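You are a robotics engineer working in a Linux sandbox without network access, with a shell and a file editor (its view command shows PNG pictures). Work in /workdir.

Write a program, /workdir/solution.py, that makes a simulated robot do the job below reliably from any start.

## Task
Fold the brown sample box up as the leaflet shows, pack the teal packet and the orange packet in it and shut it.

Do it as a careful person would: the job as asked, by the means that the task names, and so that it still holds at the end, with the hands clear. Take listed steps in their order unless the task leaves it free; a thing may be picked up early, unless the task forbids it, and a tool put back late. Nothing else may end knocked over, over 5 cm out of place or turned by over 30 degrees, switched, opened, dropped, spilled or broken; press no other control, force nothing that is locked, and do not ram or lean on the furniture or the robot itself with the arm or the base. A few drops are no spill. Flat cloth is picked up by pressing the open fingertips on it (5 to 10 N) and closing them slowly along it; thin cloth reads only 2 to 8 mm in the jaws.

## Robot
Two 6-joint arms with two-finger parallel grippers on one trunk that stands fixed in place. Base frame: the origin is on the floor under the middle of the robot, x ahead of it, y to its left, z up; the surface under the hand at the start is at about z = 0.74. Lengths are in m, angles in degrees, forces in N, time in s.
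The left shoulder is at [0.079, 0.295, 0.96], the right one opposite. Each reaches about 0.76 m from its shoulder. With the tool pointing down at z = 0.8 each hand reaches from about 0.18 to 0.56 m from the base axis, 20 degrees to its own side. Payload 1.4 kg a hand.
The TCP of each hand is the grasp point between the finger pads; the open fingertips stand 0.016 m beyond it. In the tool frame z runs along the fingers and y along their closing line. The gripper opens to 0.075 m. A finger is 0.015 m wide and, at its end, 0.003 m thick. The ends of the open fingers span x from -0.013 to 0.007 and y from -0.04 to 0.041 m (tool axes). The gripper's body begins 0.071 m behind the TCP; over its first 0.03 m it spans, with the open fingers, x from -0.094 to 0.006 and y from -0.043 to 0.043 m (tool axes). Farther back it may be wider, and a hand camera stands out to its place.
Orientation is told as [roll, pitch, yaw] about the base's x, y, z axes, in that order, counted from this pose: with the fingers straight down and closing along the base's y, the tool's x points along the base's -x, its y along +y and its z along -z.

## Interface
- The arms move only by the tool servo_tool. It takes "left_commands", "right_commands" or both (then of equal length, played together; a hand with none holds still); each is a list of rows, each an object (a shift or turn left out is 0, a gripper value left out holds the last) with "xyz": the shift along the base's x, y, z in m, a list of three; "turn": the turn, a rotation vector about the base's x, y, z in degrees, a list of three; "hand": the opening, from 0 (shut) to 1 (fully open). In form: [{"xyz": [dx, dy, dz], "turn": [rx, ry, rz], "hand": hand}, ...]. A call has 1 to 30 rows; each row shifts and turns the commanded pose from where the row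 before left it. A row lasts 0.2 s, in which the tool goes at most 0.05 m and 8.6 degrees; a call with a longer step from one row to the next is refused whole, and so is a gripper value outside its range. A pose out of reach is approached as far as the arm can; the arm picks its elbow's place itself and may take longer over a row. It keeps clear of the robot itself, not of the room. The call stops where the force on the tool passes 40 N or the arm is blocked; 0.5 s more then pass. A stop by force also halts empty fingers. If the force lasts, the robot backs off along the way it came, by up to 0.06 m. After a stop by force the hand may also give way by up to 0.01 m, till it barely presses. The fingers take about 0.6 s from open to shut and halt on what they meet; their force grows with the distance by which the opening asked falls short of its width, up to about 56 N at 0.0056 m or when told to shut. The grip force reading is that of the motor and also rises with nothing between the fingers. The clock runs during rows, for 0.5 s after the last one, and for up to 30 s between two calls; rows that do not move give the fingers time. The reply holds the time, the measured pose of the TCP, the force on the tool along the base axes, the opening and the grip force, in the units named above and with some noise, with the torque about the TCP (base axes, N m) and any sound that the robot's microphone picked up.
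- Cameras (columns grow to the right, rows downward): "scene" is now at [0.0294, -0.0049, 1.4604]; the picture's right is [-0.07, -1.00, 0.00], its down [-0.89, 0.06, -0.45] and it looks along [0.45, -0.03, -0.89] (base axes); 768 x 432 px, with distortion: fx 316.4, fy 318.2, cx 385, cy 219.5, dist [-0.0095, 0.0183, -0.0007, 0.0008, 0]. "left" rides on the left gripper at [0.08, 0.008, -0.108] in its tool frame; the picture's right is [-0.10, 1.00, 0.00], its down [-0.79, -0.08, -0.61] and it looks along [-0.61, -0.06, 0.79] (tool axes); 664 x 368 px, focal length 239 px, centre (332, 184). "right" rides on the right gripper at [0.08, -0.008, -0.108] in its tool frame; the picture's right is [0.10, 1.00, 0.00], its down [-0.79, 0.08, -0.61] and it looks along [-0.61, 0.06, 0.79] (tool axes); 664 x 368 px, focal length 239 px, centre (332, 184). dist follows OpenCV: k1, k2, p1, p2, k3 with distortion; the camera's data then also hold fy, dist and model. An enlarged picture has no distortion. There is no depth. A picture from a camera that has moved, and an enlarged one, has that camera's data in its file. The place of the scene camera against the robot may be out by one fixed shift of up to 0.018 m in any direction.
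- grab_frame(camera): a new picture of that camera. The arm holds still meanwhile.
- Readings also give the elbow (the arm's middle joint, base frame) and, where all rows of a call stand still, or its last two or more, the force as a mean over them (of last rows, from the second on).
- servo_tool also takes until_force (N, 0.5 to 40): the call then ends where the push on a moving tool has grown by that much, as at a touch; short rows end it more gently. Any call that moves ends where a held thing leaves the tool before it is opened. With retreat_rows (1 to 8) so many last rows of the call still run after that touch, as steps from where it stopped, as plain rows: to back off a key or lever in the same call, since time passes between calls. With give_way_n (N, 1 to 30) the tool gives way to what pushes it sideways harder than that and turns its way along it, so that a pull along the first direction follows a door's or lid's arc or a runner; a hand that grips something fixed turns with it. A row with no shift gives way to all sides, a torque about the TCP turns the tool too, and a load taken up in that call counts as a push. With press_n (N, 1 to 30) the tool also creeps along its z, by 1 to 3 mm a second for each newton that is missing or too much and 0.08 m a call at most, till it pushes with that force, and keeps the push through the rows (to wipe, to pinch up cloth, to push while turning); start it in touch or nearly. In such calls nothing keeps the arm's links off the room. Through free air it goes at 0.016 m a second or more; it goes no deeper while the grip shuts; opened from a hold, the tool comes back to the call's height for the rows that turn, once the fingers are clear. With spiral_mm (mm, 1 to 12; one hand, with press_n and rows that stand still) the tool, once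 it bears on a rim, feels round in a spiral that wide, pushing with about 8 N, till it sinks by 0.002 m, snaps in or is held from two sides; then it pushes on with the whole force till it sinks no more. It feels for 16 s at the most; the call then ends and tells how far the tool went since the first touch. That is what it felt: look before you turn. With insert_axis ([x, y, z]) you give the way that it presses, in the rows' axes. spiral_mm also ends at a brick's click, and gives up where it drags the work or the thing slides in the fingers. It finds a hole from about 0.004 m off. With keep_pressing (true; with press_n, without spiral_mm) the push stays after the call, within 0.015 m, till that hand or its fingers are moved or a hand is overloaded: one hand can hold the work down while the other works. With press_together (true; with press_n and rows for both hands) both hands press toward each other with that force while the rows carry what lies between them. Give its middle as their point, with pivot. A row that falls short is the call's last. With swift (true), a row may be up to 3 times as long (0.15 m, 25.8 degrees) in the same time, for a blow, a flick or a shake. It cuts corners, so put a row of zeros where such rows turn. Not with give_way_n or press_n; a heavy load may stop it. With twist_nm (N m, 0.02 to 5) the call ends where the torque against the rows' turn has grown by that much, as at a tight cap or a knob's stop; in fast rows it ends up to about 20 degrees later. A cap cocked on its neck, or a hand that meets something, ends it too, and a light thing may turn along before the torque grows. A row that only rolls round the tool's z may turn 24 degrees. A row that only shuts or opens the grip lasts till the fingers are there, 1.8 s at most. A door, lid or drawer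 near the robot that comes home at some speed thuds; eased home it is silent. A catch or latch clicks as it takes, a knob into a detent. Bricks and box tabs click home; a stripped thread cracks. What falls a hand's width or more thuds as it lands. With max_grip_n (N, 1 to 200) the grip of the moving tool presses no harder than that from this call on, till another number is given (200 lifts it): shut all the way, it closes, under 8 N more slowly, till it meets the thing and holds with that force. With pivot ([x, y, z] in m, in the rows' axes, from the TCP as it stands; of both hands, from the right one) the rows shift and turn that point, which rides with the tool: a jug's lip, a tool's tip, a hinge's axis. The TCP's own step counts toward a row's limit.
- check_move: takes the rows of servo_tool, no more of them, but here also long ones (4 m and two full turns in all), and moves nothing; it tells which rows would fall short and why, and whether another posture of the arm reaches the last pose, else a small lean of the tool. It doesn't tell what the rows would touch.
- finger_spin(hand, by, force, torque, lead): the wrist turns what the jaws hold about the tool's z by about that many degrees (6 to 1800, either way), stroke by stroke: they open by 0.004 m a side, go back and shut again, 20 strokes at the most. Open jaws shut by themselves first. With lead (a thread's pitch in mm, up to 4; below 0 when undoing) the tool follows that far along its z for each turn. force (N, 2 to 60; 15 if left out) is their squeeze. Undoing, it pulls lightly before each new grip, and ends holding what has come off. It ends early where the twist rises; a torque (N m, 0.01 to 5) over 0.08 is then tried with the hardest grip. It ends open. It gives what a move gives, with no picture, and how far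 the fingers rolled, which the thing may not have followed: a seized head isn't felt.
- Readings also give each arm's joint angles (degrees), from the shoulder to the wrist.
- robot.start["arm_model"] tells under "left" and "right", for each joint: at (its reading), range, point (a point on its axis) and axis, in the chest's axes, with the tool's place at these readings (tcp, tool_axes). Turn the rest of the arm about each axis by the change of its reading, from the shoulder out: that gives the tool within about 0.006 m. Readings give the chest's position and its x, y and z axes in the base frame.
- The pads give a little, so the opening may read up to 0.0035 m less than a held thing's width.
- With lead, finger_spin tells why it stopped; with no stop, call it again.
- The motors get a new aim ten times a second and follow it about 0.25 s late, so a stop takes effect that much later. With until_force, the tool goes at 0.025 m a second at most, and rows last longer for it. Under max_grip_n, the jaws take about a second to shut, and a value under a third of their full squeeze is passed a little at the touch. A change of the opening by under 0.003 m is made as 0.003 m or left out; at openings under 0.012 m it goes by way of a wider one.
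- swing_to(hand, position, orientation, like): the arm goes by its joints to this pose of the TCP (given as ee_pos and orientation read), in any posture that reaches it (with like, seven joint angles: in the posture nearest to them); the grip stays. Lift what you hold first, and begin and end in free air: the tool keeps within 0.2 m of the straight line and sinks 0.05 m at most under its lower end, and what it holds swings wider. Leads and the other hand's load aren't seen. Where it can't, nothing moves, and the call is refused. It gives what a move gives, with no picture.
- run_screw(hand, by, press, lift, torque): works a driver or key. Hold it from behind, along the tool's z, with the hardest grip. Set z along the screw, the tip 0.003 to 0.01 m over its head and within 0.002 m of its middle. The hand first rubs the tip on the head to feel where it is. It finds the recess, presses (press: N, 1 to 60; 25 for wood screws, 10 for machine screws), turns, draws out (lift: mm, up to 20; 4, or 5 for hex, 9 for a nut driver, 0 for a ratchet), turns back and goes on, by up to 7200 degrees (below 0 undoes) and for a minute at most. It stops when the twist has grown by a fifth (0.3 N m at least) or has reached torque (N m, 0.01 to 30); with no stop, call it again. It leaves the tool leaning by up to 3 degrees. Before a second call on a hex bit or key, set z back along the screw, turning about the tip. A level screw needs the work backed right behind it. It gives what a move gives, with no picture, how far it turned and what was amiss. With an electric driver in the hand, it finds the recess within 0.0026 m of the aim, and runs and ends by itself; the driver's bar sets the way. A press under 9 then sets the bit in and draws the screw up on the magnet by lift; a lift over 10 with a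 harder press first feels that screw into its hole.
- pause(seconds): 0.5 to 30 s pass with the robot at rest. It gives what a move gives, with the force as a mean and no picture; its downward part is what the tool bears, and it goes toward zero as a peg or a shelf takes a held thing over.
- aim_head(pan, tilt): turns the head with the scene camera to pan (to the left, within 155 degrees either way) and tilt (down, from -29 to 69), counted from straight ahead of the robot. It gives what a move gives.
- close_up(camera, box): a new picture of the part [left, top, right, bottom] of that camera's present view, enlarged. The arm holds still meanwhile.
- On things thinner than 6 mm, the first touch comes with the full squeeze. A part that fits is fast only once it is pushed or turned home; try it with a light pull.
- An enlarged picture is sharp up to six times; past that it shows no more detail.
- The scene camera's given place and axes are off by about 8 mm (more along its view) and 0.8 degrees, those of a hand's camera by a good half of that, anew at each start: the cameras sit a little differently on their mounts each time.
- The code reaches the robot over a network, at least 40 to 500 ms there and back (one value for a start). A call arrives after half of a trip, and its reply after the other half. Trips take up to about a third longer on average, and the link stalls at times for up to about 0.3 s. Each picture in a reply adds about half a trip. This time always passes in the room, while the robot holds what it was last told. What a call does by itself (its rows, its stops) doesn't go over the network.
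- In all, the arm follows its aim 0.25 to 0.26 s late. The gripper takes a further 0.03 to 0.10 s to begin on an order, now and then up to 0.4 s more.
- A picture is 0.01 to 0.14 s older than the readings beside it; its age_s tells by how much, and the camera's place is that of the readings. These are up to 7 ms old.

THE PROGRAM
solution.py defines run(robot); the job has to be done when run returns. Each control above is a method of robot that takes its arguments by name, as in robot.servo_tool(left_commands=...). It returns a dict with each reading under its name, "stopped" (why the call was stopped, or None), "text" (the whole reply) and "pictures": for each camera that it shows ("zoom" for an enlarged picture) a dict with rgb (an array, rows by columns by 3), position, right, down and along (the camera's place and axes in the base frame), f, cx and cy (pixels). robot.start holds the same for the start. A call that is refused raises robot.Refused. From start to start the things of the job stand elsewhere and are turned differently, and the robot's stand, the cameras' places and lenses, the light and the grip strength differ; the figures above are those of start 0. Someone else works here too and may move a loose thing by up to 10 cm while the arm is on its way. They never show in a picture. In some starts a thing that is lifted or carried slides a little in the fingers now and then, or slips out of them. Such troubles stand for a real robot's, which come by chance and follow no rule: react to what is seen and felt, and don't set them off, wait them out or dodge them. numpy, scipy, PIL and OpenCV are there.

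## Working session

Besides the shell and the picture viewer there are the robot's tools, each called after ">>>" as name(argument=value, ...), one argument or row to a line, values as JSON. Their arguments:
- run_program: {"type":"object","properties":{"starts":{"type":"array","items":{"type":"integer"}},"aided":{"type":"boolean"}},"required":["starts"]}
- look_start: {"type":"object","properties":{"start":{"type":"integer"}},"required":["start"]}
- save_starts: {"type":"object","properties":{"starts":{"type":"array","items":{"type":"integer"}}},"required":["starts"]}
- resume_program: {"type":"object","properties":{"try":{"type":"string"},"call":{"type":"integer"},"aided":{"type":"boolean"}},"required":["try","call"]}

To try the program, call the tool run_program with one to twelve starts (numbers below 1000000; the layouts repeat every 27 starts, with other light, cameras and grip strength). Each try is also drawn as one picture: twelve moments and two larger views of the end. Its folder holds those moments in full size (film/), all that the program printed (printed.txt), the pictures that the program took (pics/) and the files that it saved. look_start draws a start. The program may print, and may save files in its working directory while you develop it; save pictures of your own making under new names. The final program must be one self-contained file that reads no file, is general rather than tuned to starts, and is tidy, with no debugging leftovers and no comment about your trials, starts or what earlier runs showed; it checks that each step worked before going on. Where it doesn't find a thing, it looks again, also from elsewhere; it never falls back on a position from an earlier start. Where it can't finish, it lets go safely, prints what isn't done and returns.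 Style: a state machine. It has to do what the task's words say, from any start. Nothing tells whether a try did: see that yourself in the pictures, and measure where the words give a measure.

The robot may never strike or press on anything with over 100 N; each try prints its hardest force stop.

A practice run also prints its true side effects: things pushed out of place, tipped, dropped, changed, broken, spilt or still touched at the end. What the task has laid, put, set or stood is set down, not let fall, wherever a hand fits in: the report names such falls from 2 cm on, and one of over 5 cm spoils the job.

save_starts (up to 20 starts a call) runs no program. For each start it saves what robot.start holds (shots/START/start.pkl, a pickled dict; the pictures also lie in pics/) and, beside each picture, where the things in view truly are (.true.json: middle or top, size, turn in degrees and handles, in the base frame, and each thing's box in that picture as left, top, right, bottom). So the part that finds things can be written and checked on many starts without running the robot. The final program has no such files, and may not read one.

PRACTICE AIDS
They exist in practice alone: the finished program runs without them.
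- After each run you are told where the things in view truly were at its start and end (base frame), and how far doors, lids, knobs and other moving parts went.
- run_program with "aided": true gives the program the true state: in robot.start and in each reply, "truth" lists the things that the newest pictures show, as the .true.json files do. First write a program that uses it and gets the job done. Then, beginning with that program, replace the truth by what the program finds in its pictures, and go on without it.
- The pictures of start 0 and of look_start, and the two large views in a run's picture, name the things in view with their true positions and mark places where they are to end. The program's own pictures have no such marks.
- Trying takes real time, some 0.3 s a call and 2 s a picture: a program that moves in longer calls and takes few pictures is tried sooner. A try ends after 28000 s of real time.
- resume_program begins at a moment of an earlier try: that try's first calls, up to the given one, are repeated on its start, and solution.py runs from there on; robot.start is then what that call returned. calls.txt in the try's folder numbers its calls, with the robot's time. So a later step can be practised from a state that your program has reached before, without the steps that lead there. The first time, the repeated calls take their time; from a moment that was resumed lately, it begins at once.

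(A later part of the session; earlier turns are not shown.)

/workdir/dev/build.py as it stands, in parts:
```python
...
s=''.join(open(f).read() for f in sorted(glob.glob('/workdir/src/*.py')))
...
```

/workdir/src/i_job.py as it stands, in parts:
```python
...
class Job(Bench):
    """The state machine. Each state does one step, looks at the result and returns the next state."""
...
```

```bash
cd /workdir; sed -n 1,290p src/i_job.py
```

```text
# ---------------------------------------------------------------- the job

SQUARE_WING = 87
FLATTENING = [(45, 50), (40, 24), (0, 24), (-15, 21), (-25, 14), (-28, 10)]
GRIP_DEPTH = 11
PACKET_GRIP = 8
SETTING_DOWN = [(22, 80), (22, 40), (32, 30), (28, 19.5 - GRIP_DEPTH)]
LID_PARTS = carried_by("back")


class Job(Bench):
    """The state machine. Each state does one step, looks at the result and returns the next state."""

    def __init__(self, robot):
        super().__init__(robot)
        self.tries = Counter()
        self.locked = False
        self.packed = {}

    def survey(self):
        for arm in self.rig.arms:
            self.rig.swing(arm, PARKED * [arm.side, 1, 1, 1, 1, arm.side])
        for pan, tilt in ((0, 58), (-20, 52), (20, 52)):
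            self.rig.call("aim_head", pan=pan, tilt=tilt)
            self.overview = self.rig.view("scene")
            guesses = blank_guesses(self.overview)
            view = self.close_view(np.vstack([guess.corners() for guess in guesses]))
            fits = [refine(guess, [view], {"shift": (0.02, 0.02, 0), "turn": (0, 0, 5)})[0] for guess in guesses]
            self.carton = max(fits, key=lambda fit: agreement(fit, [view])[0])
            if agreement(self.carton, [view])[0] > 0.2:
                self.take_stock()
                return self.calibrate
        raise Trouble("the blank is not to be seen")

    def take_stock(self):
        """Find the table's edges, the packets and the other things in the overview."""
        self.corner = table_corner(self.overview, self.carton)
        view = self.close_view([[x, y, TABLE] for x in (0.22, 0.75) for y in (-0.15, 0.42)])
        found = {colour: find_packet(view, colour) or find_packet(self.overview, colour) for colour in COLOURS}
        self.packets = {colour: pose for colour, pose in found.items() if pose}
        known = [self.carton.corners([name]) for name in NAMES] + [p(PACKET_CORNERS) for p in self.packets.values()]
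        self.things = other_things(self.overview, self.corner, known)

    def calibrate(self):
        calibration = Calibration(self.rig, self.carton)
        calibration.sight(self.close_view(self.carton.corners()), (8, 6, 4, 3, 2, 1.5))
        for arm in self.rig.arms:
            obstacles = self.obstacles(arm).plus(self.carton.dots() + 0.02 * UP)
            options = [joints for far in (0.25, 0.33) for y in (-40, 30, 90)
                       for joints in self.lookouts(arm, self.carton.at(0, y), obstacles, 0.025, 40, far)]
            chosen = options[:1]
            while len(chosen) < 9:
                chosen.append(max(options, key=lambda q: min(np.linalg.norm((q - c)[3:] * [1, 1, 0.6]) for c in chosen)))
            for joints in sorted(chosen, key=lambda q: q[5]):
                self.travel(arm, joints, WIDE, obstacles)
                calibration.sight(self.rig.view(arm.name), (28, 20, 14, 10, 7, 5, 3, 2, 1.5))
                calibration.solve()
            self.park(arm)
        for view in list(calibration.sightings):
            calibration.sight(view, (8, 6, 4, 3, 2, 1.5))
        calibration.solve()
        self.carton = calibration.carton
        self.overview = self.rig.view("scene")
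        self.take_stock()
        return self.decide

    def decide(self):
        """Go on with the first step of the leaflet that the carton still lacks."""
        angles = self.carton.angles

        def least(names):
            return min(angles[name] for name in names)

        tucked = self.carton.gape < 16 and angles["flap"] > 72
        lacking = [(self.lay_flat, self.carton.tilt > 10),
                   (self.first_side, max(angles[name] for name in SIDES) < 30),
                   (self.second_side, least(SIDES) < 30),
                   (self.square_side, not self.locked and least(SIDES) < 79),
                   (self.turn_ear, not self.locked and least(EARS) < 76),
                   (self.raise_front, angles["front"] < 30),
                   (self.lock_front, not self.locked),
                   (self.raise_back, angles["back"] < 25),
                   (self.raise_wing, least(WINGS) < 35),
                   (self.square_wing, not tucked and least(WINGS) < SQUARE_WING),
                   (self.bend_flap, angles["flap"] < 35),
                   (self.bend_lid, angles["lid"] < 26),
                   (self.pack, len(self.packed) < len(COLOURS)),
                   (self.shut, not tucked),
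                   (self.press_home, self.carton.gape > 2.5)]
        return next((state for state, lacks in lacking if lacks), None)

    def lay_flat(self):
        """Set the carton, which has tipped over a crease, back on its base."""
        walls = [pinches(arm, name, [23], [0, -25, 25], SQUARE_FIRST) for arm in self.rig.arms for name in SIDES]
        plan = [self.carton, self.carton.pitched(61.5, -self.carton.tilt)]
        options = max(walls, key=lambda options: best_pinch(options, plan, self.surroundings(), self.carton)[1])
        self.lead(options[0].arm, self.grasp(options, plan)[-1], press=0)
        self.let_go(options[0].arm)
        self.look()
        return self.decide

    def first_side(self):
        """Slide the side that faces right over the table's edge, where it can be pinched, and raise it."""
        name = "side+" if self.carton.yaw < 0 else "side-"
        options = pinches(self.right, name, [23], [0, -20, 20, -35, 35], range(-60, 31, 10))

        def best(carton):
            plans = [[carton.bent({name: first}), carton.bent({name: 50}), carton.moved(Pose([0, 0.03, 0])).bent({name: 100})]
                     for first in (12, 22)]
            return easiest(plans, lambda plan, _: best_pinch(options, plan, self.surroundings(), carton, 0.9)[1], 0.9)

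        plan, score = best(self.carton)
        if score > 0.7:
            self.overbend(self.right, self.grasp(options, plan), 100, 0)
            return self.decide
        x, y, _ = self.carton.pose.p
        shifts = [np.array([np.clip(x, 0.39, 0.42) - x, self.corner[1] + inside * MM - y, 0]) for inside in range(85, 45, -5)]
        shift, score = easiest(shifts, lambda shift, _: best(self.carton.moved(Pose(shift)))[1], 0.9)
        if score < FEASIBLE:
            raise Trouble("no way to pinch the first side")
        far = -20 if name == "side+" else 20
        self.slide([self.right], self.carton.pose, [(far, y, 1.5) for y in (30, 0, -30)], shift - [0, 6 * MM, 0],
                   self.surroundings().plus(self.carton.dots()))
        self.carton = self.carton.moved(Pose(0.8 * shift))
        self.stand_by(self.right)
        self.look()
        return self.decide

    def second_side(self):
        """Tip the blank by the side that stands, so that the other hand can pinch the other side."""
        down, up = sorted(SIDES, key=self.carton.angles.get)
        holder, taker = (self.right, self.left) if up == "side+" else (self.left, self.right)
        holds = pinches(holder, up, [23], [0], SQUARE_FIRST)
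        grips = pinches(taker, down, [23], [0, -20, 20], taker.side * np.arange(-30, 61, 10))

        def tipping(carton):
            return [carton, carton.pitched(262, 18)]

        def raising(tipped):
            flat = tipped.pitched(262, -tipped.tilt).laid()
            return [tipped.bent({down: 15}), flat.bent({down: 50}), flat.bent({down: 100})]

        def rate(carton):
            plan = tipping(carton)
            score = best_pinch(grips, raising(plan[-1]), self.surroundings(), plan[-1], 0.9)[1]
            return min(score, best_pinch(holds, plan, self.surroundings(), carton, 0.9)[1]) if score > 0 else score

        if 0 < self.carton.yaw < 160:
            self.carry(Carton.lying(0.44, self.corner[1] + 0.14, 175))
        self.arrange(rate, yaws=range(-120, -59, 10))
        self.lead(holder, *self.grasp(holds, tipping(self.carton))[1:], press=0)
        self.stand_by(taker)
        self.look()
        plan = self.grasp(grips, raising(self.carton))
        self.let_go(holder)
        self.park(holder)
        self.overbend(taker, plan, 100, 0)
        return self.decide

    def square_side(self):
        def way(arm, name):
            return (pinches(arm, name, [23, 28], [0], arm.side * np.arange(-30, 61, 10)),
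                    lambda carton: [carton, carton.bent({name: 139})])

        ways = [way(arm, name) for arm, name in zip((self.right, self.left), SIDES) if self.carton.angles[name] < 79]
        self.overbend(*self.prepare(ways), 143, 60)
        return self.decide

    def turn_ear(self):
        """Turn in an ear, bearing on the far end of its side so that the blank stays put."""
        def way(arm, name):
            down, end = (1 if name in ("front ear+", "back ear-") else -1), (1 if "back" in name else -1)

            def plan_for(carton):
                upright = carton.bent({PANELS[name].parent: 89})
                return [upright] + [c.pitched(58 * end, -3 * end) for c in (upright, upright.bent({name: 153}))]

            return pinches(arm, name, [45], [0, -6 * down], down * np.array([90, 75, 105, 60])), plan_for

        ways = [way(arm, name) for name in EARS if self.carton.angles[name] < 76 for arm in (self.right, self.left)]
        self.overbend(*self.prepare(ways), 153, 15, 6 * MM)
        return self.decide

    def roll(self, name, rest):
        """Fold a wall up by rolling the carton over that crease and back, so that the table does the bending."""
        y = PANELS[name].pivot[1] / MM

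        def plan_for(carton):
            return [carton.pitched(y, np.sign(y) * a).bent({name: max(a, carton.angles[name])})
                    for a in 88 - np.abs(steps(-88, 88, 11))]

        arm, plan = self.prepare([(pinches(arm, side, [23], [0, -25, 25], SQUARE_FIRST), plan_for)
                                  for arm in (self.right, self.left) for side in SIDES])
        self.unsure = {name: 40}
        self.lead(arm, *plan[1:9], press=6 * MM)
        self.rig.wait(10)
        self.lead(arm, *plan[9:], press=2 * MM)
        self.carton = self.carton.bent({name: rest})
        self.let_go(arm)
        self.look(**{name: 12})
        return self.decide

    def raise_front(self):
        return self.roll("front", 49)

    def lock_front(self):
        """Push the inner wall over the ears with one finger, squeeze it to the front wall and press its tabs home."""
        now = Carton(Pose(), self.carton.angles)
        up = now.bent({"front": 90, "top": now.angles["top"] + 15})
        way = []
        for state in through([now.bent({"front": now.angles["front"] - 20}), up, up.bent({"top": 92, "inner": 18})], 15):
            face, edge = (state.on("inner", 0, -116.5 - out, -2)[1:] / MM for out in (31, 45))
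            z = min(face[1], edge[1] - 17) if edge[0] < face[0] else face[1]
            way.append((min(face[0], edge[0] - 0.36 * (edge[1] - z)) - 25, z, 46))
        way = [(way[0][0], way[0][1] + 40, 46), *way, (-50, 27, 46), (-46, 22, 32), (-47, 8, 26)]
        pushes = strokes(self.rig.arms, [(0, y, z, 0, opening) for y, z, opening in way])
        holds = pins(self.rig.arms, [(x, y, 1.5) for y in (95, 135, 175) for x in (0, -40, 40)])
        spared = [name for name in NAMES if "front" not in name and name not in ("top", "inner")]

        def team(carton):
            backed = [hold for hold in holds if (carton.at(*hold.keys[0][:2])[:2] - self.corner).min() > 0.012]
            return best_team(pushes, backed, carton.pose, self.surroundings(), (carton.dots(spared), carton.dots()))

        push, hold = self.team_up(team)
        arm = push.arm
        self.begin(hold, self.carton.pose)
        self.begin(push, self.carton.pose)
        self.look()
        self.pin(hold, self.carton.pose)
        keys = push.on(self.carton.pose)
        self.rig.follow(arm, [keys[0][0]])
        self.rig.settle(arm)
        self.unsure = {"front": 30, "top": 40, "inner": 40}
        for opening, stage in itertools.groupby(keys, key=lambda key: key[1]):
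            poses = [pose for pose, _ in stage]
            with suppress(Slipped):
                if opening != arm.opening:
                    self.rig.grip(arm, opening, max_grip_n=15)
                self.rig.follow(arm, poses, 0.3)
            self.rig.insist(arm, poses[-1])
        clicks = self.rig.clicks
        self.held[arm] = Pinch(arm, "front", 0, 0, 0, 1)
        self.rig.grip(arm, 0.0, max_grip_n=200)
        if not 7 * MM < arm.width < 13 * MM:
            raise Trouble("the inner wall did not fold down")
        self.carton = self.carton.bent({"front": 90, "top": 82, "inner": 98, **dict.fromkeys(SIDES + EARS[2:], 90)})
        self.let_go(hold.arm)
        wall = Pose(arm.pose.p, arm.goal.R)
        top = tips_at(wall([0, 0, TIP]) * [1, 1, 0] + (TABLE + 0.051) * UP, wall.R)
        self.rig.grip(arm, 24 * MM)
        self.held[arm] = None
        self.rig.follow(arm, [wall, top + 0.02 * UP])
        self.rig.grip(arm, 0.0)
        self.rig.settle(arm)
        self.rig.follow(arm, [top + -PRESS_ON * UP], GENTLY)
        self.locked = self.rig.clicks >= clicks + 2
        self.let_go(arm)
        self.look()
        return self.decide

    def raise_back(self):
        return self.roll("back", 38)

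    def bend_on_lid(self, names, peak, most, dwell, yaws):
        def way(arm, name):
            end = -1 if name == "wing-" else 1
            return (pinches(arm, name, [22], -end * np.array([20, 5]), end * np.array([15, 0, 30, -15, 45, -30])),
                    lambda carton: [carton.bent({name: max(12, carton.angles[name])}), carton.bent({name: peak})])

        ways = [way(arm, name) for name in names for arm in (self.right, self.left)]
        self.overbend(*self.prepare(ways, yaws=yaws), most, dwell, 3 * MM)
        return self.decide

    def raise_wing(self):
        return self.bend_on_lid([n for n in WINGS if self.carton.angles[n] < 35], 105, 115, 0, range(-150, -29, 15))

    def wing_team(self, name, carton):
        """The strokes for folding a wing flat onto the lid and for pressing the lid onto the table meanwhile."""
        end, back = (1 if name == "wing+" else -1), carton.angles["back"]
        keys = [(end * (67.2 + out), 180, z, 0, 0) for out, z in FLATTENING]
        pushes = [Stroke(arm, keys, turn(ACROSS, along) @ turn(ALONG, end * lean) @ axes(-UP, toward(spin)))
                  for along in (0, 15, -15, 30, -30) for lean in (25, 15) for spin in (0, 180, 30, 210, -30, 150)
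                  for arm in self.rig.arms]
        holds = [Stroke(arm, [(-end * x, 61.5 + out * toward(a)[0], HOVER + out * toward(a)[1], 0, 0)
                              for a in steps(back + 8, 0, 12)], R)
                 for R in downward((15, 28, 40)) if end * R[0, 2] > 0.1
                 for arm in self.rig.arms for x, out in ((30, 115), (30, 85))]
        tipped = carton.pitched(61.5, back - carton.tilt)
```

```bash
cd /workdir; sed -n 290,540p src/i_job.py
```

```text
        tipped = carton.pitched(61.5, back - carton.tilt)
        frame = tipped.frames["back"]
        spared = tipped.dots([other for other in NAMES if other != name]), tipped.dots()
        push, hold, score = best_team(pushes, holds, frame, self.surroundings(), spared)
        return push, hold, min(score, (frame([0, 0.19, 0])[:2] - self.corner).min() / 0.03)

    def square_wing(self):
        """Fold each wing flat onto the lid, so that it springs back to a little past square."""
        names = [name for name in WINGS if self.carton.angles[name] < SQUARE_WING]
        self.arrange(lambda carton: min(self.wing_team(name, carton)[2] for name in names), range(-165, -14, 15))
        for name in names:
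            push, hold, score = self.wing_team(name, self.carton)
            if score < FEASIBLE:
                break
            tipped = self.carton.pitched(61.5, self.carton.angles["back"] - self.carton.tilt)
            self.begin(hold, tipped.frames["back"])
            poses = [pose for pose, _ in hold.on(tipped.frames["back"])]
            self.rig.follow(hold.arm, [*poses, poses[-1] + -(HOVER * MM + PRESS_ON) * UP], 0.2)
            self.carton = tipped
            self.begin(push, tipped.frames["back"])
            self.look()
            poses = [pose for pose, _ in push.on(self.carton.frames["back"])]
            self.rig.follow(push.arm, poses[:2])
            self.rig.settle(push.arm)
            self.unsure = {name: 30}
            self.rig.follow(push.arm, poses[2:], 0.3)
            self.rig.insist(push.arm, poses[-1] + -8 * MM * UP, most=0.015)
            self.rig.wait(4 * self.tries["square_wing"] ** 2 + 4)
            self.rig.follow(push.arm, poses[::-1], 0.3)
            self.carton = self.carton.bent({name: 93})
            self.let_go(push.arm, hold.arm)
            self.look(**{name: 8})
        return self.decide

    def bend_flap(self):
        return self.bend_on_lid(["flap"], 100, 104, 0, range(-195, 1, 15))

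    def bend_lid(self):
        """Lay the back wall on the table and raise the lid from it by a wing, so that its crease gives."""
        def plan_for(carton):
            back = carton.angles["back"]
            tipped = [carton.bent({"lid": angle}).pitched(61.5, back) for angle in (back, 68, back)]
            return [carton, *tipped, carton.bent({"lid": 38, **dict.fromkeys(WINGS, 100)})]

        ways = [(pinches(arm, name, [19], end * np.array([0, 15, -15]), end * np.array([45, 30, 60, 15, 0, 75])), plan_for)
                for arm in self.rig.arms for name, end in zip(WINGS, (1, -1))]
        arm, plan = self.prepare(ways, yaws=range(-195, 1, 15))
        self.unsure = {"lid": 30}
        self.lead(arm, *plan[1:3])
        self.rig.wait(15)
        self.lead(arm, plan[3], press=5 * MM)
        self.lead(arm, plan[4], press=MM)
        self.let_go(arm)
        self.carton = self.carton.bent({name: plan[0].angles[name] for name in WINGS})
        self.look(lid=10)
        return self.decide

    def locate(self, colour):
        """Find a packet on the table anew."""
        for arm in self.rig.arms:
            self.park(arm)
        view = self.close_view(self.packets[colour](PACKET_CORNERS * [6, 4, 1]))
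        found = find_packet(view, colour)
        if not found:
            raise Trouble(f"the {colour} packet is not to be seen")
        self.packets[colour] = found

    def pick_ups(self, colour, packet, arm, R):
        """The way down onto a packet with the tool's axes at R to it, the easier of its two frames and the rating."""
        stroke = Stroke(arm, [(0, 0, 50, 0, 70), (0, 0, 9 - GRIP_DEPTH, 0, 70)], R)
        frames = [packet @ Pose(R=turn(UP, half)) for half in (0, 180)]
        around = self.surroundings(but=colour).plus(self.carton.dots())
        return stroke, *easiest(frames, lambda frame, floor: stroke.rate(frame, around, floor))

    def grips_on(self, colour, packet):
        """Each arm and tool axes by which the packet can be taken across its width."""
        grips = [(arm, turn(ACROSS, lean) @ axes(-UP, flip * ACROSS))
                 for lean in (15, 0, 30, -15) for arm in self.rig.arms for flip in (1, -1)]
        return [grip for grip in grips if self.pick_ups(colour, packet, *grip)[2] > 0.4]

    def draw_near(self, colour):
        """Slide a packet that is hard to take toward the nearest place where it is easy."""
        packet, around = self.packets[colour], self.surroundings(but=colour).plus(self.carton.dots())
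        rest = cKDTree(around.points)

        def rate(shift, _):
            swept = np.vstack([packet(PACKET_CORNERS) + part * shift for part in (0.25, 0.5, 0.75, 1)])
            free = min(rest.query(swept)[0].min(), (swept[:, :2] - self.corner).min()) > 0.012
            return len(self.grips_on(colour, packet + 0.75 * shift)) if free else -1

        shift, count = easiest([far * toward(way) for far in (0.04, 0.08, 0.12, 0.16) for way in range(0, 360, 20)], rate, 4)
        if count < 1:
            raise Trouble(f"there is no room to take the {colour} packet")
        self.stand_by(self.slide(self.rig.arms, packet, [(0, 0, 9)], shift, around, LEAN_ON))
        return self.decide

    def pack(self):
        """Set a packet down in one half of the box, its fingers sliding down close to the wall."""
        halves = [-np.sign(pose.p[0]) for pose in self.packed.values()] or [1, -1]
        ways = {}
        for colour in [colour for colour in COLOURS if colour not in self.packed]:
            self.locate(colour)
            grips = self.grips_on(colour, self.packets[colour])
            if len(grips) < 2:
                return self.draw_near(colour)
            ways[colour] = [[Stroke(arm, [(half * x, 5, z, 0, 54) for x, z in SETTING_DOWN], R) for arm, R in grips]
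                            for half in halves]

        def best(carton, options):
            return best_stroke(options, carton.pose, Obstacles(self.corner, self.things).plus(carton.dots(LID_PARTS)), 0.9)

        def rate(carton):
            score = min(best(carton, options)[1] for own in ways.values() for options in own)
            return min(score, self.closing_team(carton)[2]) if score > 0 and not self.packed else score

        self.arrange(rate, yaws=range(-210, 31, 15))
        colour = min(ways, key=lambda colour: np.linalg.norm(self.packets[colour].p - self.carton.pose.p))
        put = best(self.carton, ways[colour][0])[0]
        arm = put.arm
        self.pick_up(colour, *self.pick_ups(colour, self.packets[colour], arm, put.R)[:2])
        self.make_way(arm, put.sweep(self.carton.pose))
        obstacles = self.obstacles(arm)
        self.travel(arm, put.on(self.carton.pose)[0][0], None,
                    obstacles.plus(*(obstacles.points + 0.025 * toward(way) for way in range(0, 360, 90))))
        self.look()
        poses = [pose for pose, _ in put.on(self.carton.pose)]
        self.rig.follow(arm, poses[:1])
        self.rig.settle(arm)
        self.rig.follow(arm, poses[1:3], 0.3)
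        self.rig.settle(arm, 2 * MM)
        self.rig.follow(arm, [poses[3] + -3 * MM * UP], GENTLY)
        self.rig.grip(arm, arm.width + 7 * MM)
        self.rig.follow(arm, poses[2::-1], 0.3)
        self.packed[colour] = Pose([put.keys[-1][0] * MM, 5 * MM, 10.5 * MM])
        self.look()
        return self.decide

    def pick_up(self, colour, stroke, frame):
        """Take a packet by its long sides, a little above the table."""
        arm = stroke.arm
        self.begin(stroke, frame)
        self.rig.settle(arm, 3 * MM)
        seen = find_packet(self.rig.view(arm.name), colour)
        if not seen or np.linalg.norm(seen.p - frame.p) > 0.025:
            raise Trouble(f"the {colour} packet is not where it was")
        frame = min((seen @ Pose(R=turn(UP, half)) for half in (0, 180)), key=lambda pose: pose.apart(frame)[1])
        (above, _), (grip, _) = stroke.on(frame)
        self.rig.follow(arm, [above])
        self.rig.settle(arm)
        self.rig.follow(arm, [grip + -13 * MM * UP], 0.2)
        self.rig.follow(arm, [grip + (arm.pose.p[2] - grip.p[2] + 5 * MM) * UP], 0.2)
        self.rig.settle(arm, 2 * MM)
        self.rig.grip(arm, 0.0, max_grip_n=PACKET_GRIP)
        if abs(arm.width - PACKET[0]) > 5 * MM:
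            raise Trouble(f"the fingers did not close on the {colour} packet")
        del self.held[arm], self.packets[colour]
        self.rig.follow(arm, [grip + 0.07 * UP])

    def closing_keys(self, carton):
        """The keys of the hand that cups the lid and back wall, and of the one that stops the box and tucks the flap."""
        now = Carton(Pose(), carton.angles)
        back, lid, flap = (carton.angles[name] for name in ("back", "lid", "flap"))

        def cup(back, lid, out, tilt, off=(0, 0)):
            y, z = now.bent({"back": back, "lid": lid}).on("lid", 0, 109.6 + out, -3)[1:] / MM + off + 35 * toward(tilt)[:2]
            return 0, y, z, tilt, 70

        def paddle(angle, off, tilt):
            return 0, *(now.bent({"back": 87, "lid": 65, "flap": angle}).on("flap", 0, 262.3, -2)[1:] / MM + off), tilt, 0

        stop, hold, low = (0, -67, 36, 48, 0), cup(89, 63, 62, -32), cup(89, 77, 62, -27)
        return [(cup(back, lid, 42, -55, (40, 20)), (0, -90, 46, 48, 0)),
                (cup(back, lid, 42, -55, (12, 0)), stop),
                (cup(52, lid + 7, 40, -52), stop),
                (cup(70, lid + 16, 40, -48), stop),
                (cup(90, 56, 42, -45), stop),
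                (cup(90, 60, 52, -37), stop),
                (hold, (0, -100, 46, 48, 0)),
                (hold, paddle(flap, (-22, -6), 0)),
                (hold, paddle(flap, (-8, -9), 0)),
                (hold, paddle(70, (-3, -8), 5)),
                (hold, paddle(90, (-3, -5), 15)),
                (hold, (0, -42, 63, 24, 0)),
                (low, (0, -36, 61, 24, 0)),
                (low, (0, -85, 66, 24, 0)),
                (cup(89, 83, 64, -22), (0, -100, 75, 24, 0)),
                (cup(89, 83, 64, -22, (20, 45)), (0, -100, 75, 24, 0))]

    def closing_team(self, carton):
        cups, tucks = (strokes(self.rig.arms, keys) for keys in zip(*self.closing_keys(carton)))
        return best_team(cups, tucks, carton.pose, self.surroundings())

    def shut(self):
        """Bring the lid down with its wings inside, then push the flap in behind the front wall."""
        cup, tuck = team = self.team_up(self.closing_team, yaws=range(-210, 31, 15))

        def go(*stages):
            for stage in stages:
                self.rig.together({stroke.arm: stroke.on(frame)[stage] for stroke in team})
                with suppress(Slipped):
                    self.rig.settle(cup.arm, 3 * MM)

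        for stroke in team:
            self.begin(stroke, self.carton.pose)
        self.look()
        frame = self.carton.pose
        go(0)
        self.rig.settle(tuck.arm)
        self.unsure = {"back": 30, "lid": 30, "flap": 20}
        go(*range(1, 8))
        self.carton = self.carton.bent({"back": 89, "lid": 63})
        self.look(back=5, lid=10)
        if self.carton.gape > 38:
            raise Trouble("a wing has caught on the side of the box")
        frame = self.carton.pose
        self.unsure = {"back": 30, "lid": 30, "flap": 20}
        go(*range(7, 11))
        self.rig.insist(tuck.arm, tuck.on(frame)[11][0], frame.R @ turn(ACROSS, 24) @ ALONG, 0.02)
        go(*range(12, 16))
        self.held.clear()
        self.carton = self.carton.bent({"back": 88, "lid": 85, "flap": 90})
        self.look(back=3, lid=10)
        return self.decide

    def press_home(self):
        """Press on the seam between lid and front wall, which stops the fingertips where the lid is flush."""
        keys = [(0, -54, 85, 0, 40), (0, -54, 62, 0, 40)]
        ways = [Stroke(arm, keys, turn(ACROSS, lean) @ axes(-UP, toward(spin)))
                for lean in (0, 10, -10) for arm in self.rig.arms for spin in (10, -10, 170, 190)]
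        stroke, score = best_stroke(ways, self.carton.pose, self.surroundings())
        if score < FEASIBLE:
            raise Trouble("the lid cannot be pressed home")
        self.begin(stroke, self.carton.pose)
        self.look()
        self.rig.follow(stroke.arm, [stroke.on(self.carton.pose)[0][0]])
        self.rig.settle(stroke.arm)
        self.rig.follow(stroke.arm, [stroke.arm.goal + -(36 * MM + LEAN_ON) * UP], GENTLY)
        self.let_go(stroke.arm)
        self.carton = self.carton.bent({"lid": 180 - self.carton.angles["back"]})
        self.look(lid=5)
        return self.decide


def run(robot):
    state = Job(robot).survey
    while state:
        state = state()
```

```bash
cd /workdir; cat dev/build.py dev/harness.py dev/x.py dev/off.py dev/dry.py dev/vo.py
```

```text
#!/usr/bin/env python3
"""build.py [final] [truth] [ck=FILE] [goto=STATE] [stop=STATE] [x=EXTRA.py]"""
import sys,glob,base64,zlib
a=dict((x.split('=')+[True])[:2] for x in sys.argv[1:])
s=''.join(open(f).read() for f in sorted(glob.glob('/workdir/src/*.py')))
if 'final' not in a:
    r=base64.b64encode(zlib.compress(open(glob.glob(a['ck'])[0],'rb').read())).decode() if 'ck' in a else None
    s+=f"\nUSE_TRUTH={'truth' in a}\nFAST={'fast' in a}\nRESUME={r!r}\nGOTO={a.get('goto')!r}\nSTOP={a.get('stop')!r}\n"+open('/workdir/dev/harness.py').read()
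    if 'x' in a: s+='\n'+open(a['x']).read()
compile(s,'solution.py','exec');open('/workdir/solution.py','w').write(s)


# ======================= dev harness
import pickle, sys, types, base64, zlib, traceback, io, time
np.set_printoptions(precision=3, suppress=True, linewidth=220)
TN={'side+':'right side','side-':'left side','front ear+':'right front ear','front ear-':'left front ear','back ear+':'right back ear','back ear-':'left back ear','front':'front wall','top':'wall top','inner':'inner wall','back':'back wall','lid':'lid','flap':'lid flap','wing+':'right lid wing','wing-':'left lid wing'}
SHORT={n:''.join(w[0] for w in n.rstrip('+-').split())+(n[-1] if n[-1] in '+-' else '') for n in HINGES};SHORT['flap']='fl'
_m=types.ModuleType('sol');sys.modules['sol']=_m
for _k,_v in list(globals().items()):
    if isinstance(_v,type) and _v.__module__==Pose.__module__ and _k!='Pose': _v.__module__='sol';setattr(_m,_k,_v)
Pose.__module__='sol';_m.Pose=Pose
def _getstate(v): return {k:x for k,x in v.__dict__.items() if k not in('tint','card','layers')}
def _setstate(v,d):
    v.__dict__.update(d)
    pic={'rgb':v.rgb,'right':v.R[:,0],'down':v.R[:,1],'along':v.R[:,2],'position':v.position,'f':v.f[0],'fy':v.f[1],'cx':v.middle[0]+.5,'cy':v.middle[1]+.5}
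    w=View(pic,v.grey);v.tint,v.card,v.layers=w.tint,w.card,w.layers
View.__getstate__=_getstate;View.__setstate__=_setstate
class Spy:
    def __init__(s,robot,n=0,truth=None):
        s.robot,s.n,s.truth,s.start,s.Refused=robot,n,truth or {},robot.start,robot.Refused;s.fresh=set();s.last=robot.start;s.see(robot.start)
    def see(s,r):
        if 'truth' in r: s.fresh=set()
        for o in r.get('truth',[]): k=o['name'].replace('brown sample box ','');s.truth[k]=o;s.fresh.add(k)
    def __getattr__(s,name):
        def f(**a):
            r=getattr(s.robot,name)(**a);s.n+=1;s.see(r)
            if 'left_ee_pos' in r: s.last=r
            extra=[l for l in r['text'].split('\n') if any(w in l.lower() for w in('sound','click','thud','reach','short','stop','heard')) and 'stops so far' not in l]
            if r['stopped'] or extra: print('   !!',s.n,name,[e[:70] for e in extra] or r['stopped'])
            return r
        return f
def true_carton(spy,guess):
    T=spy.truth
    if 'brown sample box' not in T: return guess
    ang={n:T[t]['now'] if t in T else guess.angles[n] for n,t in TN.items()}
    b=T['brown sample box'];A=[np.zeros(3)];B=[np.array(b['centre'])];a=[];bb=[]
    for n in('side+','side-','front','back'):
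        if TN[n] in spy.fresh:
            o=T[TN[n]];A.append(PANELS[n].pivot);B.append(np.array(o['pivot']));a.append(PANELS[n].axis*.08);bb.append(np.array(o['axis'])*.08)
    if len(A)<3: return Carton.lying(*b['centre'][:2],b['yaw'],ang)
    A,B=np.array(A),np.array(B)
    R=Rotation.align_vectors(np.vstack([B-B.mean(0),bb]),np.vstack([A-A.mean(0),a]))[0].as_matrix()
    p=B.mean(0)-R@A.mean(0)
    if b['tilt']<.7 and p[2]<.7425: return Carton.lying(*p[:2],heading(R[:,0]),ang)
    return Carton(Pose(p,R),ang)
def tell(c): return f"({c.pose.p[0]*1e3:.0f},{c.pose.p[1]*1e3:.0f}) yaw {c.yaw:.1f} "+(f'tilt {c.tilt:.0f} ' if c.tilt>.5 else '')+' '.join(f'{SHORT[n]}={a:.0f}' for n,a in c.angles.items() if abs(a)>1.5 and not(c.angles['inner']>93 and n[0] in 'sfti' and n!='flap' or c.angles['back']>25 and 'ear' in n))
JOB=[None]
def T(): return tell(true_carton(JOB[0].rig.robot,JOB[0].carton)) if JOB[0].rig.robot.truth else ''
def say(*a): print(f' [{JOB[0].rig.robot.n}]',*a)
def after(cls,name,f):
    old=getattr(cls,name)
    def new(self,*a,**k):
        r=old(self,*a,**k);f(self,r,*a,**k);return r
    new.__name__=name;setattr(cls,name,new)
_take=Bench.take
def take(s,r,*a,**k): say('pinch',r.arm.name,r.name,r.choice);return _take(s,r,*a,**k)
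Bench.take=take
_carry=Bench.carry
def carry(s,goal): say('carry to',goal.pose.p[:2],round(goal.yaw));_carry(s,goal)
Bench.carry=carry
after(Rig,'wait',lambda s,r,t:say('held',t,T()))
after(Rig,'insist',lambda s,r,arm,pose,*a:say('insist',((arm.pose.p-pose.p)@JOB[0].carton.pose.R/MM).round(),'lead',round(np.linalg.norm(arm.goal.p-pose.p)/MM),T()))
def _cal_done(c):
    v=c.state*c.DOUBT
    print('  cal',len(c.sightings),'L',v[:6].round(1),(v[6:9]*1e3).round(1),'R',v[12:18].round(1),(v[18:21]*1e3).round(1),'head',(v[24:27]*1e3).round(1),'miss',np.linalg.norm(c.misfit(c.state)[33:].reshape(-1,6),axis=1).round(1))
CAL=[None]
after(Job,'calibrate',lambda s,r:(_cal_done(CAL[0]),say('blank',tell(s.carton),'| T',T()),pickle.dump((CAL[0].sightings,CAL[0].state,true_carton(s.rig.robot,s.carton)),open('cal.pkl','wb'))))
def hands(job):
    for a in job.rig.arms:
        print('    ',a.name[0],'err',((a.pose.p-a.goal.p)*1e3).round(1),np.degrees(twist_of(a.pose.R@a.goal.R.T)).round(1),'w',a.width,'F',job.rig.robot.last[a.name+'_contact_force'])
_measure=Job.measure
def measure(job,views,*a,**k):
    spy=job.rig.robot;t=true_carton(spy,job.carton)
    pickle.dump((views,job.carton,a,k,t,set(spy.fresh)),open(f'obs_{spy.n:04d}.pkl','wb'))
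    if USE_TRUTH:
        print(f' [{spy.n}] look: expected',tell(job.carton),'\n        truth   ',tell(t));return t
    c=_measure(job,views,*a,**k)
    print(f' [{spy.n}] look: seen ',tell(c),'\n        truth',tell(t) if spy.truth else '');return c
Job.measure=measure
if FAST:
    def look(job,*a,**k):
        t=true_carton(job.rig.robot,job.carton);d=t.pose.apart(job.carton.pose)
        print(f' [{job.rig.robot.n}] look d={d[0]*1e3:.0f}mm',tell(t));job.carton=t
    Job.look=look
_cal=Calibration.__init__
def cal_init(s,rig,carton):
    if USE_TRUTH:
        T=rig.robot.truth['brown sample box'];carton=TRUE0[0];s.DOUBT=np.r_[s.DOUBT[:30],.0005,.0005,.2]
    _cal(s,rig,carton);CAL[0]=s
Calibration.__init__=cal_init
TRUE0=[None]
def save(job,label):
    spy=job.rig.robot;job.rig.robot=None;ov=job.overview
    if ov is not None:
        job.overview=types.SimpleNamespace(**{k:getattr(ov,k) for k in('camera','position','R','f','middle','size')})
    pickle.dump((job,label,spy.n,spy.truth),open(f'ck_{spy.n:04d}_{label}.pkl','wb'));job.rig.robot=spy;job.overview=ov
    print(f"=== {spy.n} t={spy.last['time_s']:.0f} {label}")
def load(robot):
    job,label,n,truth=pickle.loads(zlib.decompress(base64.b64decode(RESUME)));job.rig.robot=Spy(robot,n,truth)
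    ov=View.__new__(View);ov.__dict__.update(job.overview.__dict__);job.overview=ov
    fresh=Job(robot)
    for k,v in fresh.__dict__.items(): job.__dict__.setdefault(k,v)
    for k,v in fresh.rig.__dict__.items(): job.rig.__dict__.setdefault(k,v)
    return job,label
def run(robot):
    if RESUME: job,label=load(robot);state=getattr(job,GOTO or label)
    else:
        job=Job(Spy(robot));state=job.survey
        if USE_TRUTH: TRUE0[0]=true_carton(job.rig.robot,Carton.lying(0,0,0))
    JOB[0]=job
    try:
        while state:
            state=state()
            if state!=job.decide: save(job,state.__name__ if state else 'end')
            if state and state.__name__==STOP: break
    except Exception:
        e=sys.exc_info();print('FAIL',repr(e[1])[:200],[f'{f.name}:{f.lineno}' for f in traceback.extract_tb(e[2])][1:]);hands(job)
_settle=Rig.settle
def settle(rig,arm,within=1.0*MM):
    _settle(rig,arm,within);d,a=arm.pose.apart(arm.goal)
    if d>within+1.5*MM: print(f'   ?? settle {arm.name} left {d*1e3:.1f}mm {a:.1f}deg',(arm.joints-arm.wanted).round(1))
Rig.settle=settle
def exp(self):
    self.held={}
    for name,dw in (('wing-',240),('wing+',120)):
        self.bend_on_lid([name],140,154,dw,range(-150,-29,15))
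    return self.decide
Job.exp=exp
_init=Job.decide
def decide(s): s.locked=True;return _init(s)
Job.decide=decide
"""offline: whole program + harness, with checkpoints"""
import glob,pickle,sys,json,time
for f in sorted(glob.glob('/workdir/src/*.py')): exec(compile(open(f).read(),f,'exec'))
USE_TRUTH=True;FAST=False;RESUME=GOTO=STOP=None
exec(compile(open('/workdir/dev/harness.py').read(),'harness','exec'))
st0=pickle.load(open('/workdir/shots/0/start.pkl','rb'));L,Rt=Arm('left',st0),Arm('right',st0)
def ck(f): return pickle.load(open(glob.glob('/workdir/runs/'+f+'*')[0],'rb'))[0]
def obs(f): return pickle.load(open(glob.glob('/workdir/runs/'+f+'*')[0],'rb'))
def draw(carton,view,col=(0,255,0),im=None,k=1):
    if im is None: im=cv2.resize(view.rgb[...,::-1].copy(),None,fx=k,fy=k)
    o=Outline(carton,view)
    for p,n,t,a,b,fr in zip(o.pixels,o.normal,o.tangent,o.inner,o.outer,o.free):
        for d in {a,b}:
            q=(p+n*d+.5)*k-.5
            cv2.line(im,tuple(np.int32((q-t*1.5)*16)),tuple(np.int32((q+t*1.5)*16)),col if fr else (255,255,0),1,cv2.LINE_AA,4)
    return im
def mont(ims,cols,f='/workdir/pics/m.png',size=None):
    size=size or ims[0].shape[1::-1]
    ims=[cv2.resize(i,size,interpolation=cv2.INTER_AREA) for i in ims];ims+=[np.zeros_like(ims[0])]*(-len(ims)%cols)
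    cv2.imwrite(f,np.vstack([np.hstack(ims[k:k+cols]) for k in range(0,len(ims),cols)]))
def posed(arm,pose,w=PINCHED):
    a=Arm(arm.name,st0);a.joints=a.wanted=a.joints_for(pose);a.pose=pose;a.width=a.opening=w;return a
def bodies(arm,pose,w=PINCHED): return np.vstack(arm.bodies(arm.joints_for(pose),w))
def fmt(r): return '   --    ' if r[0] is None else f'{r[1]:5.2f} '+str(r[0].choice).replace(' ','')
def cyl(x,y,r=.028,h=.055): return np.array([[x+r*np.cos(a),y+r*np.sin(a),TABLE+z] for a in np.arange(0,6.28,.5) for z in(.01,.03,h)])
"""dry.py LAYOUTS: planning only, perfect robot"""
exec(open('/workdir/dev/off.py').read())
import signal
def drive(rig,paths,pace=1,openings=None):
    for arm,path in paths.items():
        arm.wanted=arm.joints=path[-1];arm.pose=arm.goal
        if openings and arm in openings: arm.opening=arm.width=openings[arm]
    rig.robot.n+=1
Rig.drive=drive;Rig.settle=lambda *a:None;Rig.wait=lambda *a:None;Rig.insist=lambda s,arm,pose,*a:s.follow(arm,[pose])
def grip(rig,arm,o,**k):
    arm.opening=arm.width=o;h=JOB[0].held.get(arm)
    if o==0 and k: arm.width=.048 if k['max_grip_n']<20 else .0085 if h.name=='front' else .002;rig.clicks+=2
Rig.grip=grip
rng=np.random.default_rng(1)
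def look(job,**k):
    c=job.carton
    if c.tilt<1 and not job.held: job.carton=Carton.lying(*(c.pose.p[:2]+rng.normal(0,.003,2)),c.yaw+rng.normal(0,1.2),c.angles)
Job.look=look;Job.locate=lambda s,c:None
Rig.view=lambda *a:None
def find_packet(v,colour,*a): return JOB[0].packets.get(colour)
_slide=Job.slide
def slide(s,arms,frame,spots,shift,*a):
    r=_slide(s,arms,frame,spots,shift,*a)
    for c,p in s.packets.items():
        if p is frame: s.packets[c]=p+.8*shift;LOG.append('DRAG')
    return r
Job.slide=slide
LOG=[]
def say(*a):
    if a[0]=='carry to': LOG.append(f'>({a[1][0]*100:.0f},{a[1][1]*100:.0f},{a[2]})')
    elif a[0]=='pinch': LOG.append(a[1][0].upper())
def T(): return ''
AB=dict(first_side='s1',second_side='s2',square_side='sq',turn_ear='ear',raise_front='fr',lock_front='lock',raise_back='bk',raise_wing='w',square_wing='W',bend_flap='fl',bend_lid='lid')
def dry(k):
    job=pickle.load(open(f'/workdir/dev/stock/{k}.pkl','rb'));JOB[0]=job;LOG.clear();job.rig.robot=types.SimpleNamespace(n=0)
    for k_,v in Job(types.SimpleNamespace(start=st0)).__dict__.items(): job.__dict__.setdefault(k_,v)
    t0=time.time();n=0
    try:
        while n<45:
            st=job.decide();n+=1
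            if not st: break
            LOG.append(' '+AB.get(st.__name__,st.__name__)+':');t=time.time();st()
            if time.time()-t>25: LOG.append(f'[{time.time()-t:.0f}s]')
        else: LOG.append(' LOOP')
    except Trouble as e:
        LOG.append(f' FAIL {e} {[f.name for f in traceback.extract_tb(sys.exc_info()[2])][1:]} {tell(job.carton)}');pickle.dump(job,open(f'/tmp/dry_{k}.pkl','wb'))
    print(k,np.round(job.corner,2),''.join(LOG),f'| {time.time()-t0:.0f}s carries {sum(l[0]==">" for l in LOG)}',flush=True)
if __name__=='__main__':
    for k in sys.argv[1:]: dry(int(k))
exec(open('/workdir/dev/off.py').read())
ims=[]
for f in sys.argv[1:]:
    views,exp,a,k,t,fresh=obs(f);print(f,'T',tell(t))
    for v in views:
        c=refine(t,[v],{'shift':.02,'turn':(1,1,5)},(16,10,6,4,3,2,1.5))[0]
        print('  ',v.arm.name if v.arm else 'scene',((c.pose.p-t.pose.p)*1e3).round(1),np.degrees(twist_of(c.pose.R@t.pose.R.T)).round(1),np.round(agreement(t,[v]),2),np.round(agreement(c,[v]),2))
        ims.append(draw(t,v))
mont(ims,3,size=(664,368))
```

```bash
cd /workdir; ls runs/050_start0/ck_* ; cat > dev/x.py <<'E'
_init=Job.decide
def decide(s): s.locked=True;return _init(s)
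Job.decide=decide
E
python3 dev/build.py truth 'ck=runs/050_start0/ck_0511*' goto=decide x=dev/x.py; (nohup python3 dev/dry.py $(seq 0 26) > /tmp/dry.txt 2>&1 &)
```

```text
runs/050_start0/ck_0336_back.pkl
runs/050_start0/ck_0366_wings.pkl
runs/050_start0/ck_0384_wings.pkl
runs/050_start0/ck_0415_wings.pkl
runs/050_start0/ck_0435_wings.pkl
runs/050_start0/ck_0455_wings.pkl
runs/050_start0/ck_0474_wings.pkl
runs/050_start0/ck_0511_flap.pkl
runs/050_start0/ck_0511_wings.pkl
runs/050_start0/ck_0537_end.pkl
```

>>> resume_program(
  try="050_start0",
  call=511,
  aided=true,
)

```text
start 0: the program ran to its end; ended at 1450 s after 14 calls; force stops 0; side effects: sample box lid is still touched; sample box right dust is still touched; picture: runs/063_start0/film.png
truly, at the start (base frame, m): brown sample box middle [0.386, -0.034, 0.741], turned -114.0 degrees; teal packet middle [0.317, 0.179, 0.749], turned -1.0 degrees; brown sample box inside top [0.388, -0.035, 0.743], turned -114.0 degrees; orange packet middle [0.532, 0.175, 0.749], turned -48.0 degrees; brown sample box right side middle [0.348, -0.122, 0.741], turned to -0.0 degrees (shut 90.0, open 0.0); brown sample box right front ear middle [0.268, -0.086, 0.741], turned to -0.0 degrees (shut 90.0, open 0.0); spool of white cord middle [0.45, 0.31, 0.763], turned 180.0 degrees; brown sample box front wall middle [0.308, 0.0, 0.741], turned to -0.0 degrees (shut 90.0, open 0.0); brown sample box wall top middle [0.283, 0.011, 0.741], turned to -0.0 degrees (shut 90.0, open 0.0); brown sample box right back ear middle [0.426, -0.156, 0.741], turned to 0.0 degrees (shut 90.0, open 0.0); brown sample box inner wall middle [0.258, 0.022, 0.741], turned to 0.0 degrees (shut 90.0, open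 0.0); brown sample box left front ear middle [0.345, 0.088, 0.741], turned to -0.0 degrees (shut 90.0, open 0.0); brown sample box back wall middle [0.465, -0.069, 0.741], turned to -0.0 degrees (shut 90.0, open 0.0); brown sample box left side middle [0.425, 0.053, 0.741], turned to -0.0 degrees (shut 90.0, open 0.0); brown sample box left back ear middle [0.503, 0.019, 0.741], turned to 0.0 degrees (shut 90.0, open 0.0); brown sample box right lid wing middle [0.507, -0.18, 0.741], turned to 0.0 degrees (shut 90.0, open 0.0)
truly, at the end (base frame, m): brown sample box middle [0.395, -0.059, 0.778], turned -60.0 degrees; teal packet middle [0.317, 0.179, 0.749], turned -1.0 degrees; orange packet middle [0.532, 0.175, 0.749], turned -48.0 degrees; brown sample box right lid wing middle [0.557, -0.025, 0.744], turned to 172.0 degrees (shut 90.0, open 0.0); brown sample box lid middle [0.53, 0.017, 0.741], turned to 0.0 degrees (shut 90.0, open 0.0); brown sample box left lid wing middle [0.498, 0.079, 0.759], turned to 82.3 degrees (shut 90.0, open 0.0); brown sample box back wall middle [0.46, -0.022, 0.741], turned to 35.8 degrees (shut 90.0, open 0.0); brown sample box left back ear middle [0.427, 0.01, 0.763], turned to 89.1 degrees (shut 90.0, open 0.0); brown sample box lid flap middle [0.596, 0.055, 0.742], turned to 0.6 degrees (shut 90.0, open 0.0); brown sample box right back ear middle [0.471, -0.067, 0.763], turned to 89.1 degrees (shut 90.0, open 0.0); brown sample box left side middle [0.372, 0.01, 0.797], turned to 89.6 degrees (shut 90.0, open 0.0); brown sample box right side middle [0.443, -0.114, 0.797], turned to 89.7 degrees (shut 90.0, open 0.0); brown sample box inner wall middle [0.37, -0.074, 0.83], turned to 98.2 degrees (shut 90.0, open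 0.0); brown sample box wall top middle [0.379, -0.068, 0.851], turned to 80.8 degrees (shut 90.0, open 0.0); brown sample box front wall middle [0.364, -0.077, 0.833], turned to 89.5 degrees (shut 90.0, open 0.0); leaflet middle [0.807, 0.088, 0.873], turned -86.0 degrees
truly, parts that move: brown sample box right side turns from 90 (shut) to 0 (open) degrees: -0 at the start, -0 to 89.7 on the way, 89.7 at the end; brown sample box right front ear turns from 90 (shut) to 0 (open) degrees: -0 at the start, -0 to -0 on the way, -0 at the end; brown sample box front wall turns from 90 (shut) to 0 (open) degrees: -0 at the start, -0 to 89.5 on the way, 89.5 at the end; brown sample box wall top turns from 90 (shut) to 0 (open) degrees: -0 at the start, -0 to 80.8 on the way, 80.8 at the end; brown sample box right back ear turns from 90 (shut) to 0 (open) degrees: 0 at the start, 0 to 89.1 on the way, 89.1 at the end; brown sample box inner wall turns from 90 (shut) to 0 (open) degrees: 0 at the start, 0 to 98.2 on the way, 98.2 at the end; brown sample box left front ear turns from 90 (shut) to 0 (open) degrees: -0 at the start, -0 to -0 on the way, -0 at the end; brown sample box back wall turns from 90 (shut) to 0 (open) degrees: -0 at the start, -0 to 35.8 on the way, 35.8 at the end
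=== 511 t=1416 square_wing
 [518] look: expected (394,-59) yaw -61.0 tilt 36 b=36 w+=85 w-=83 
        truth    (395,-59) yaw -60.4 tilt 36 b=36 w+=85 w-=82
FAIL TypeError("<lambda>() got an unexpected keyword argument 'most'") ['square_wing:1779', 'new:2058']
     l err [ 3.3 -2.3 15.1] [-1.4  0.  -0. ] w 0.0 F [-5.5, 1.9, 6.9]
     r err [10.1 -8.3 22. ] [-0.6 -1.4 -1.4] w 0.0 F [-7.0, -5.7, 6.7]
```

```bash
cd /workdir; sed -i 's/lambda s,r,arm,pose,\*a:say/lambda s,r,arm,pose,*a,**k:say/' dev/harness.py; sed -i 's/Rig.insist=lambda s,arm,pose,\*a:/Rig.insist=lambda s,arm,pose,*a,**k:/' dev/dry.py; pkill -f dry.py; python3 dev/build.py truth 'ck=runs/050_start0/ck_0511_flap*' goto=decide x=dev/x.py; (nohup python3 dev/dry.py $(seq 0 26) > /tmp/dry.txt 2>&1 &)
```

```text
(no output)
```

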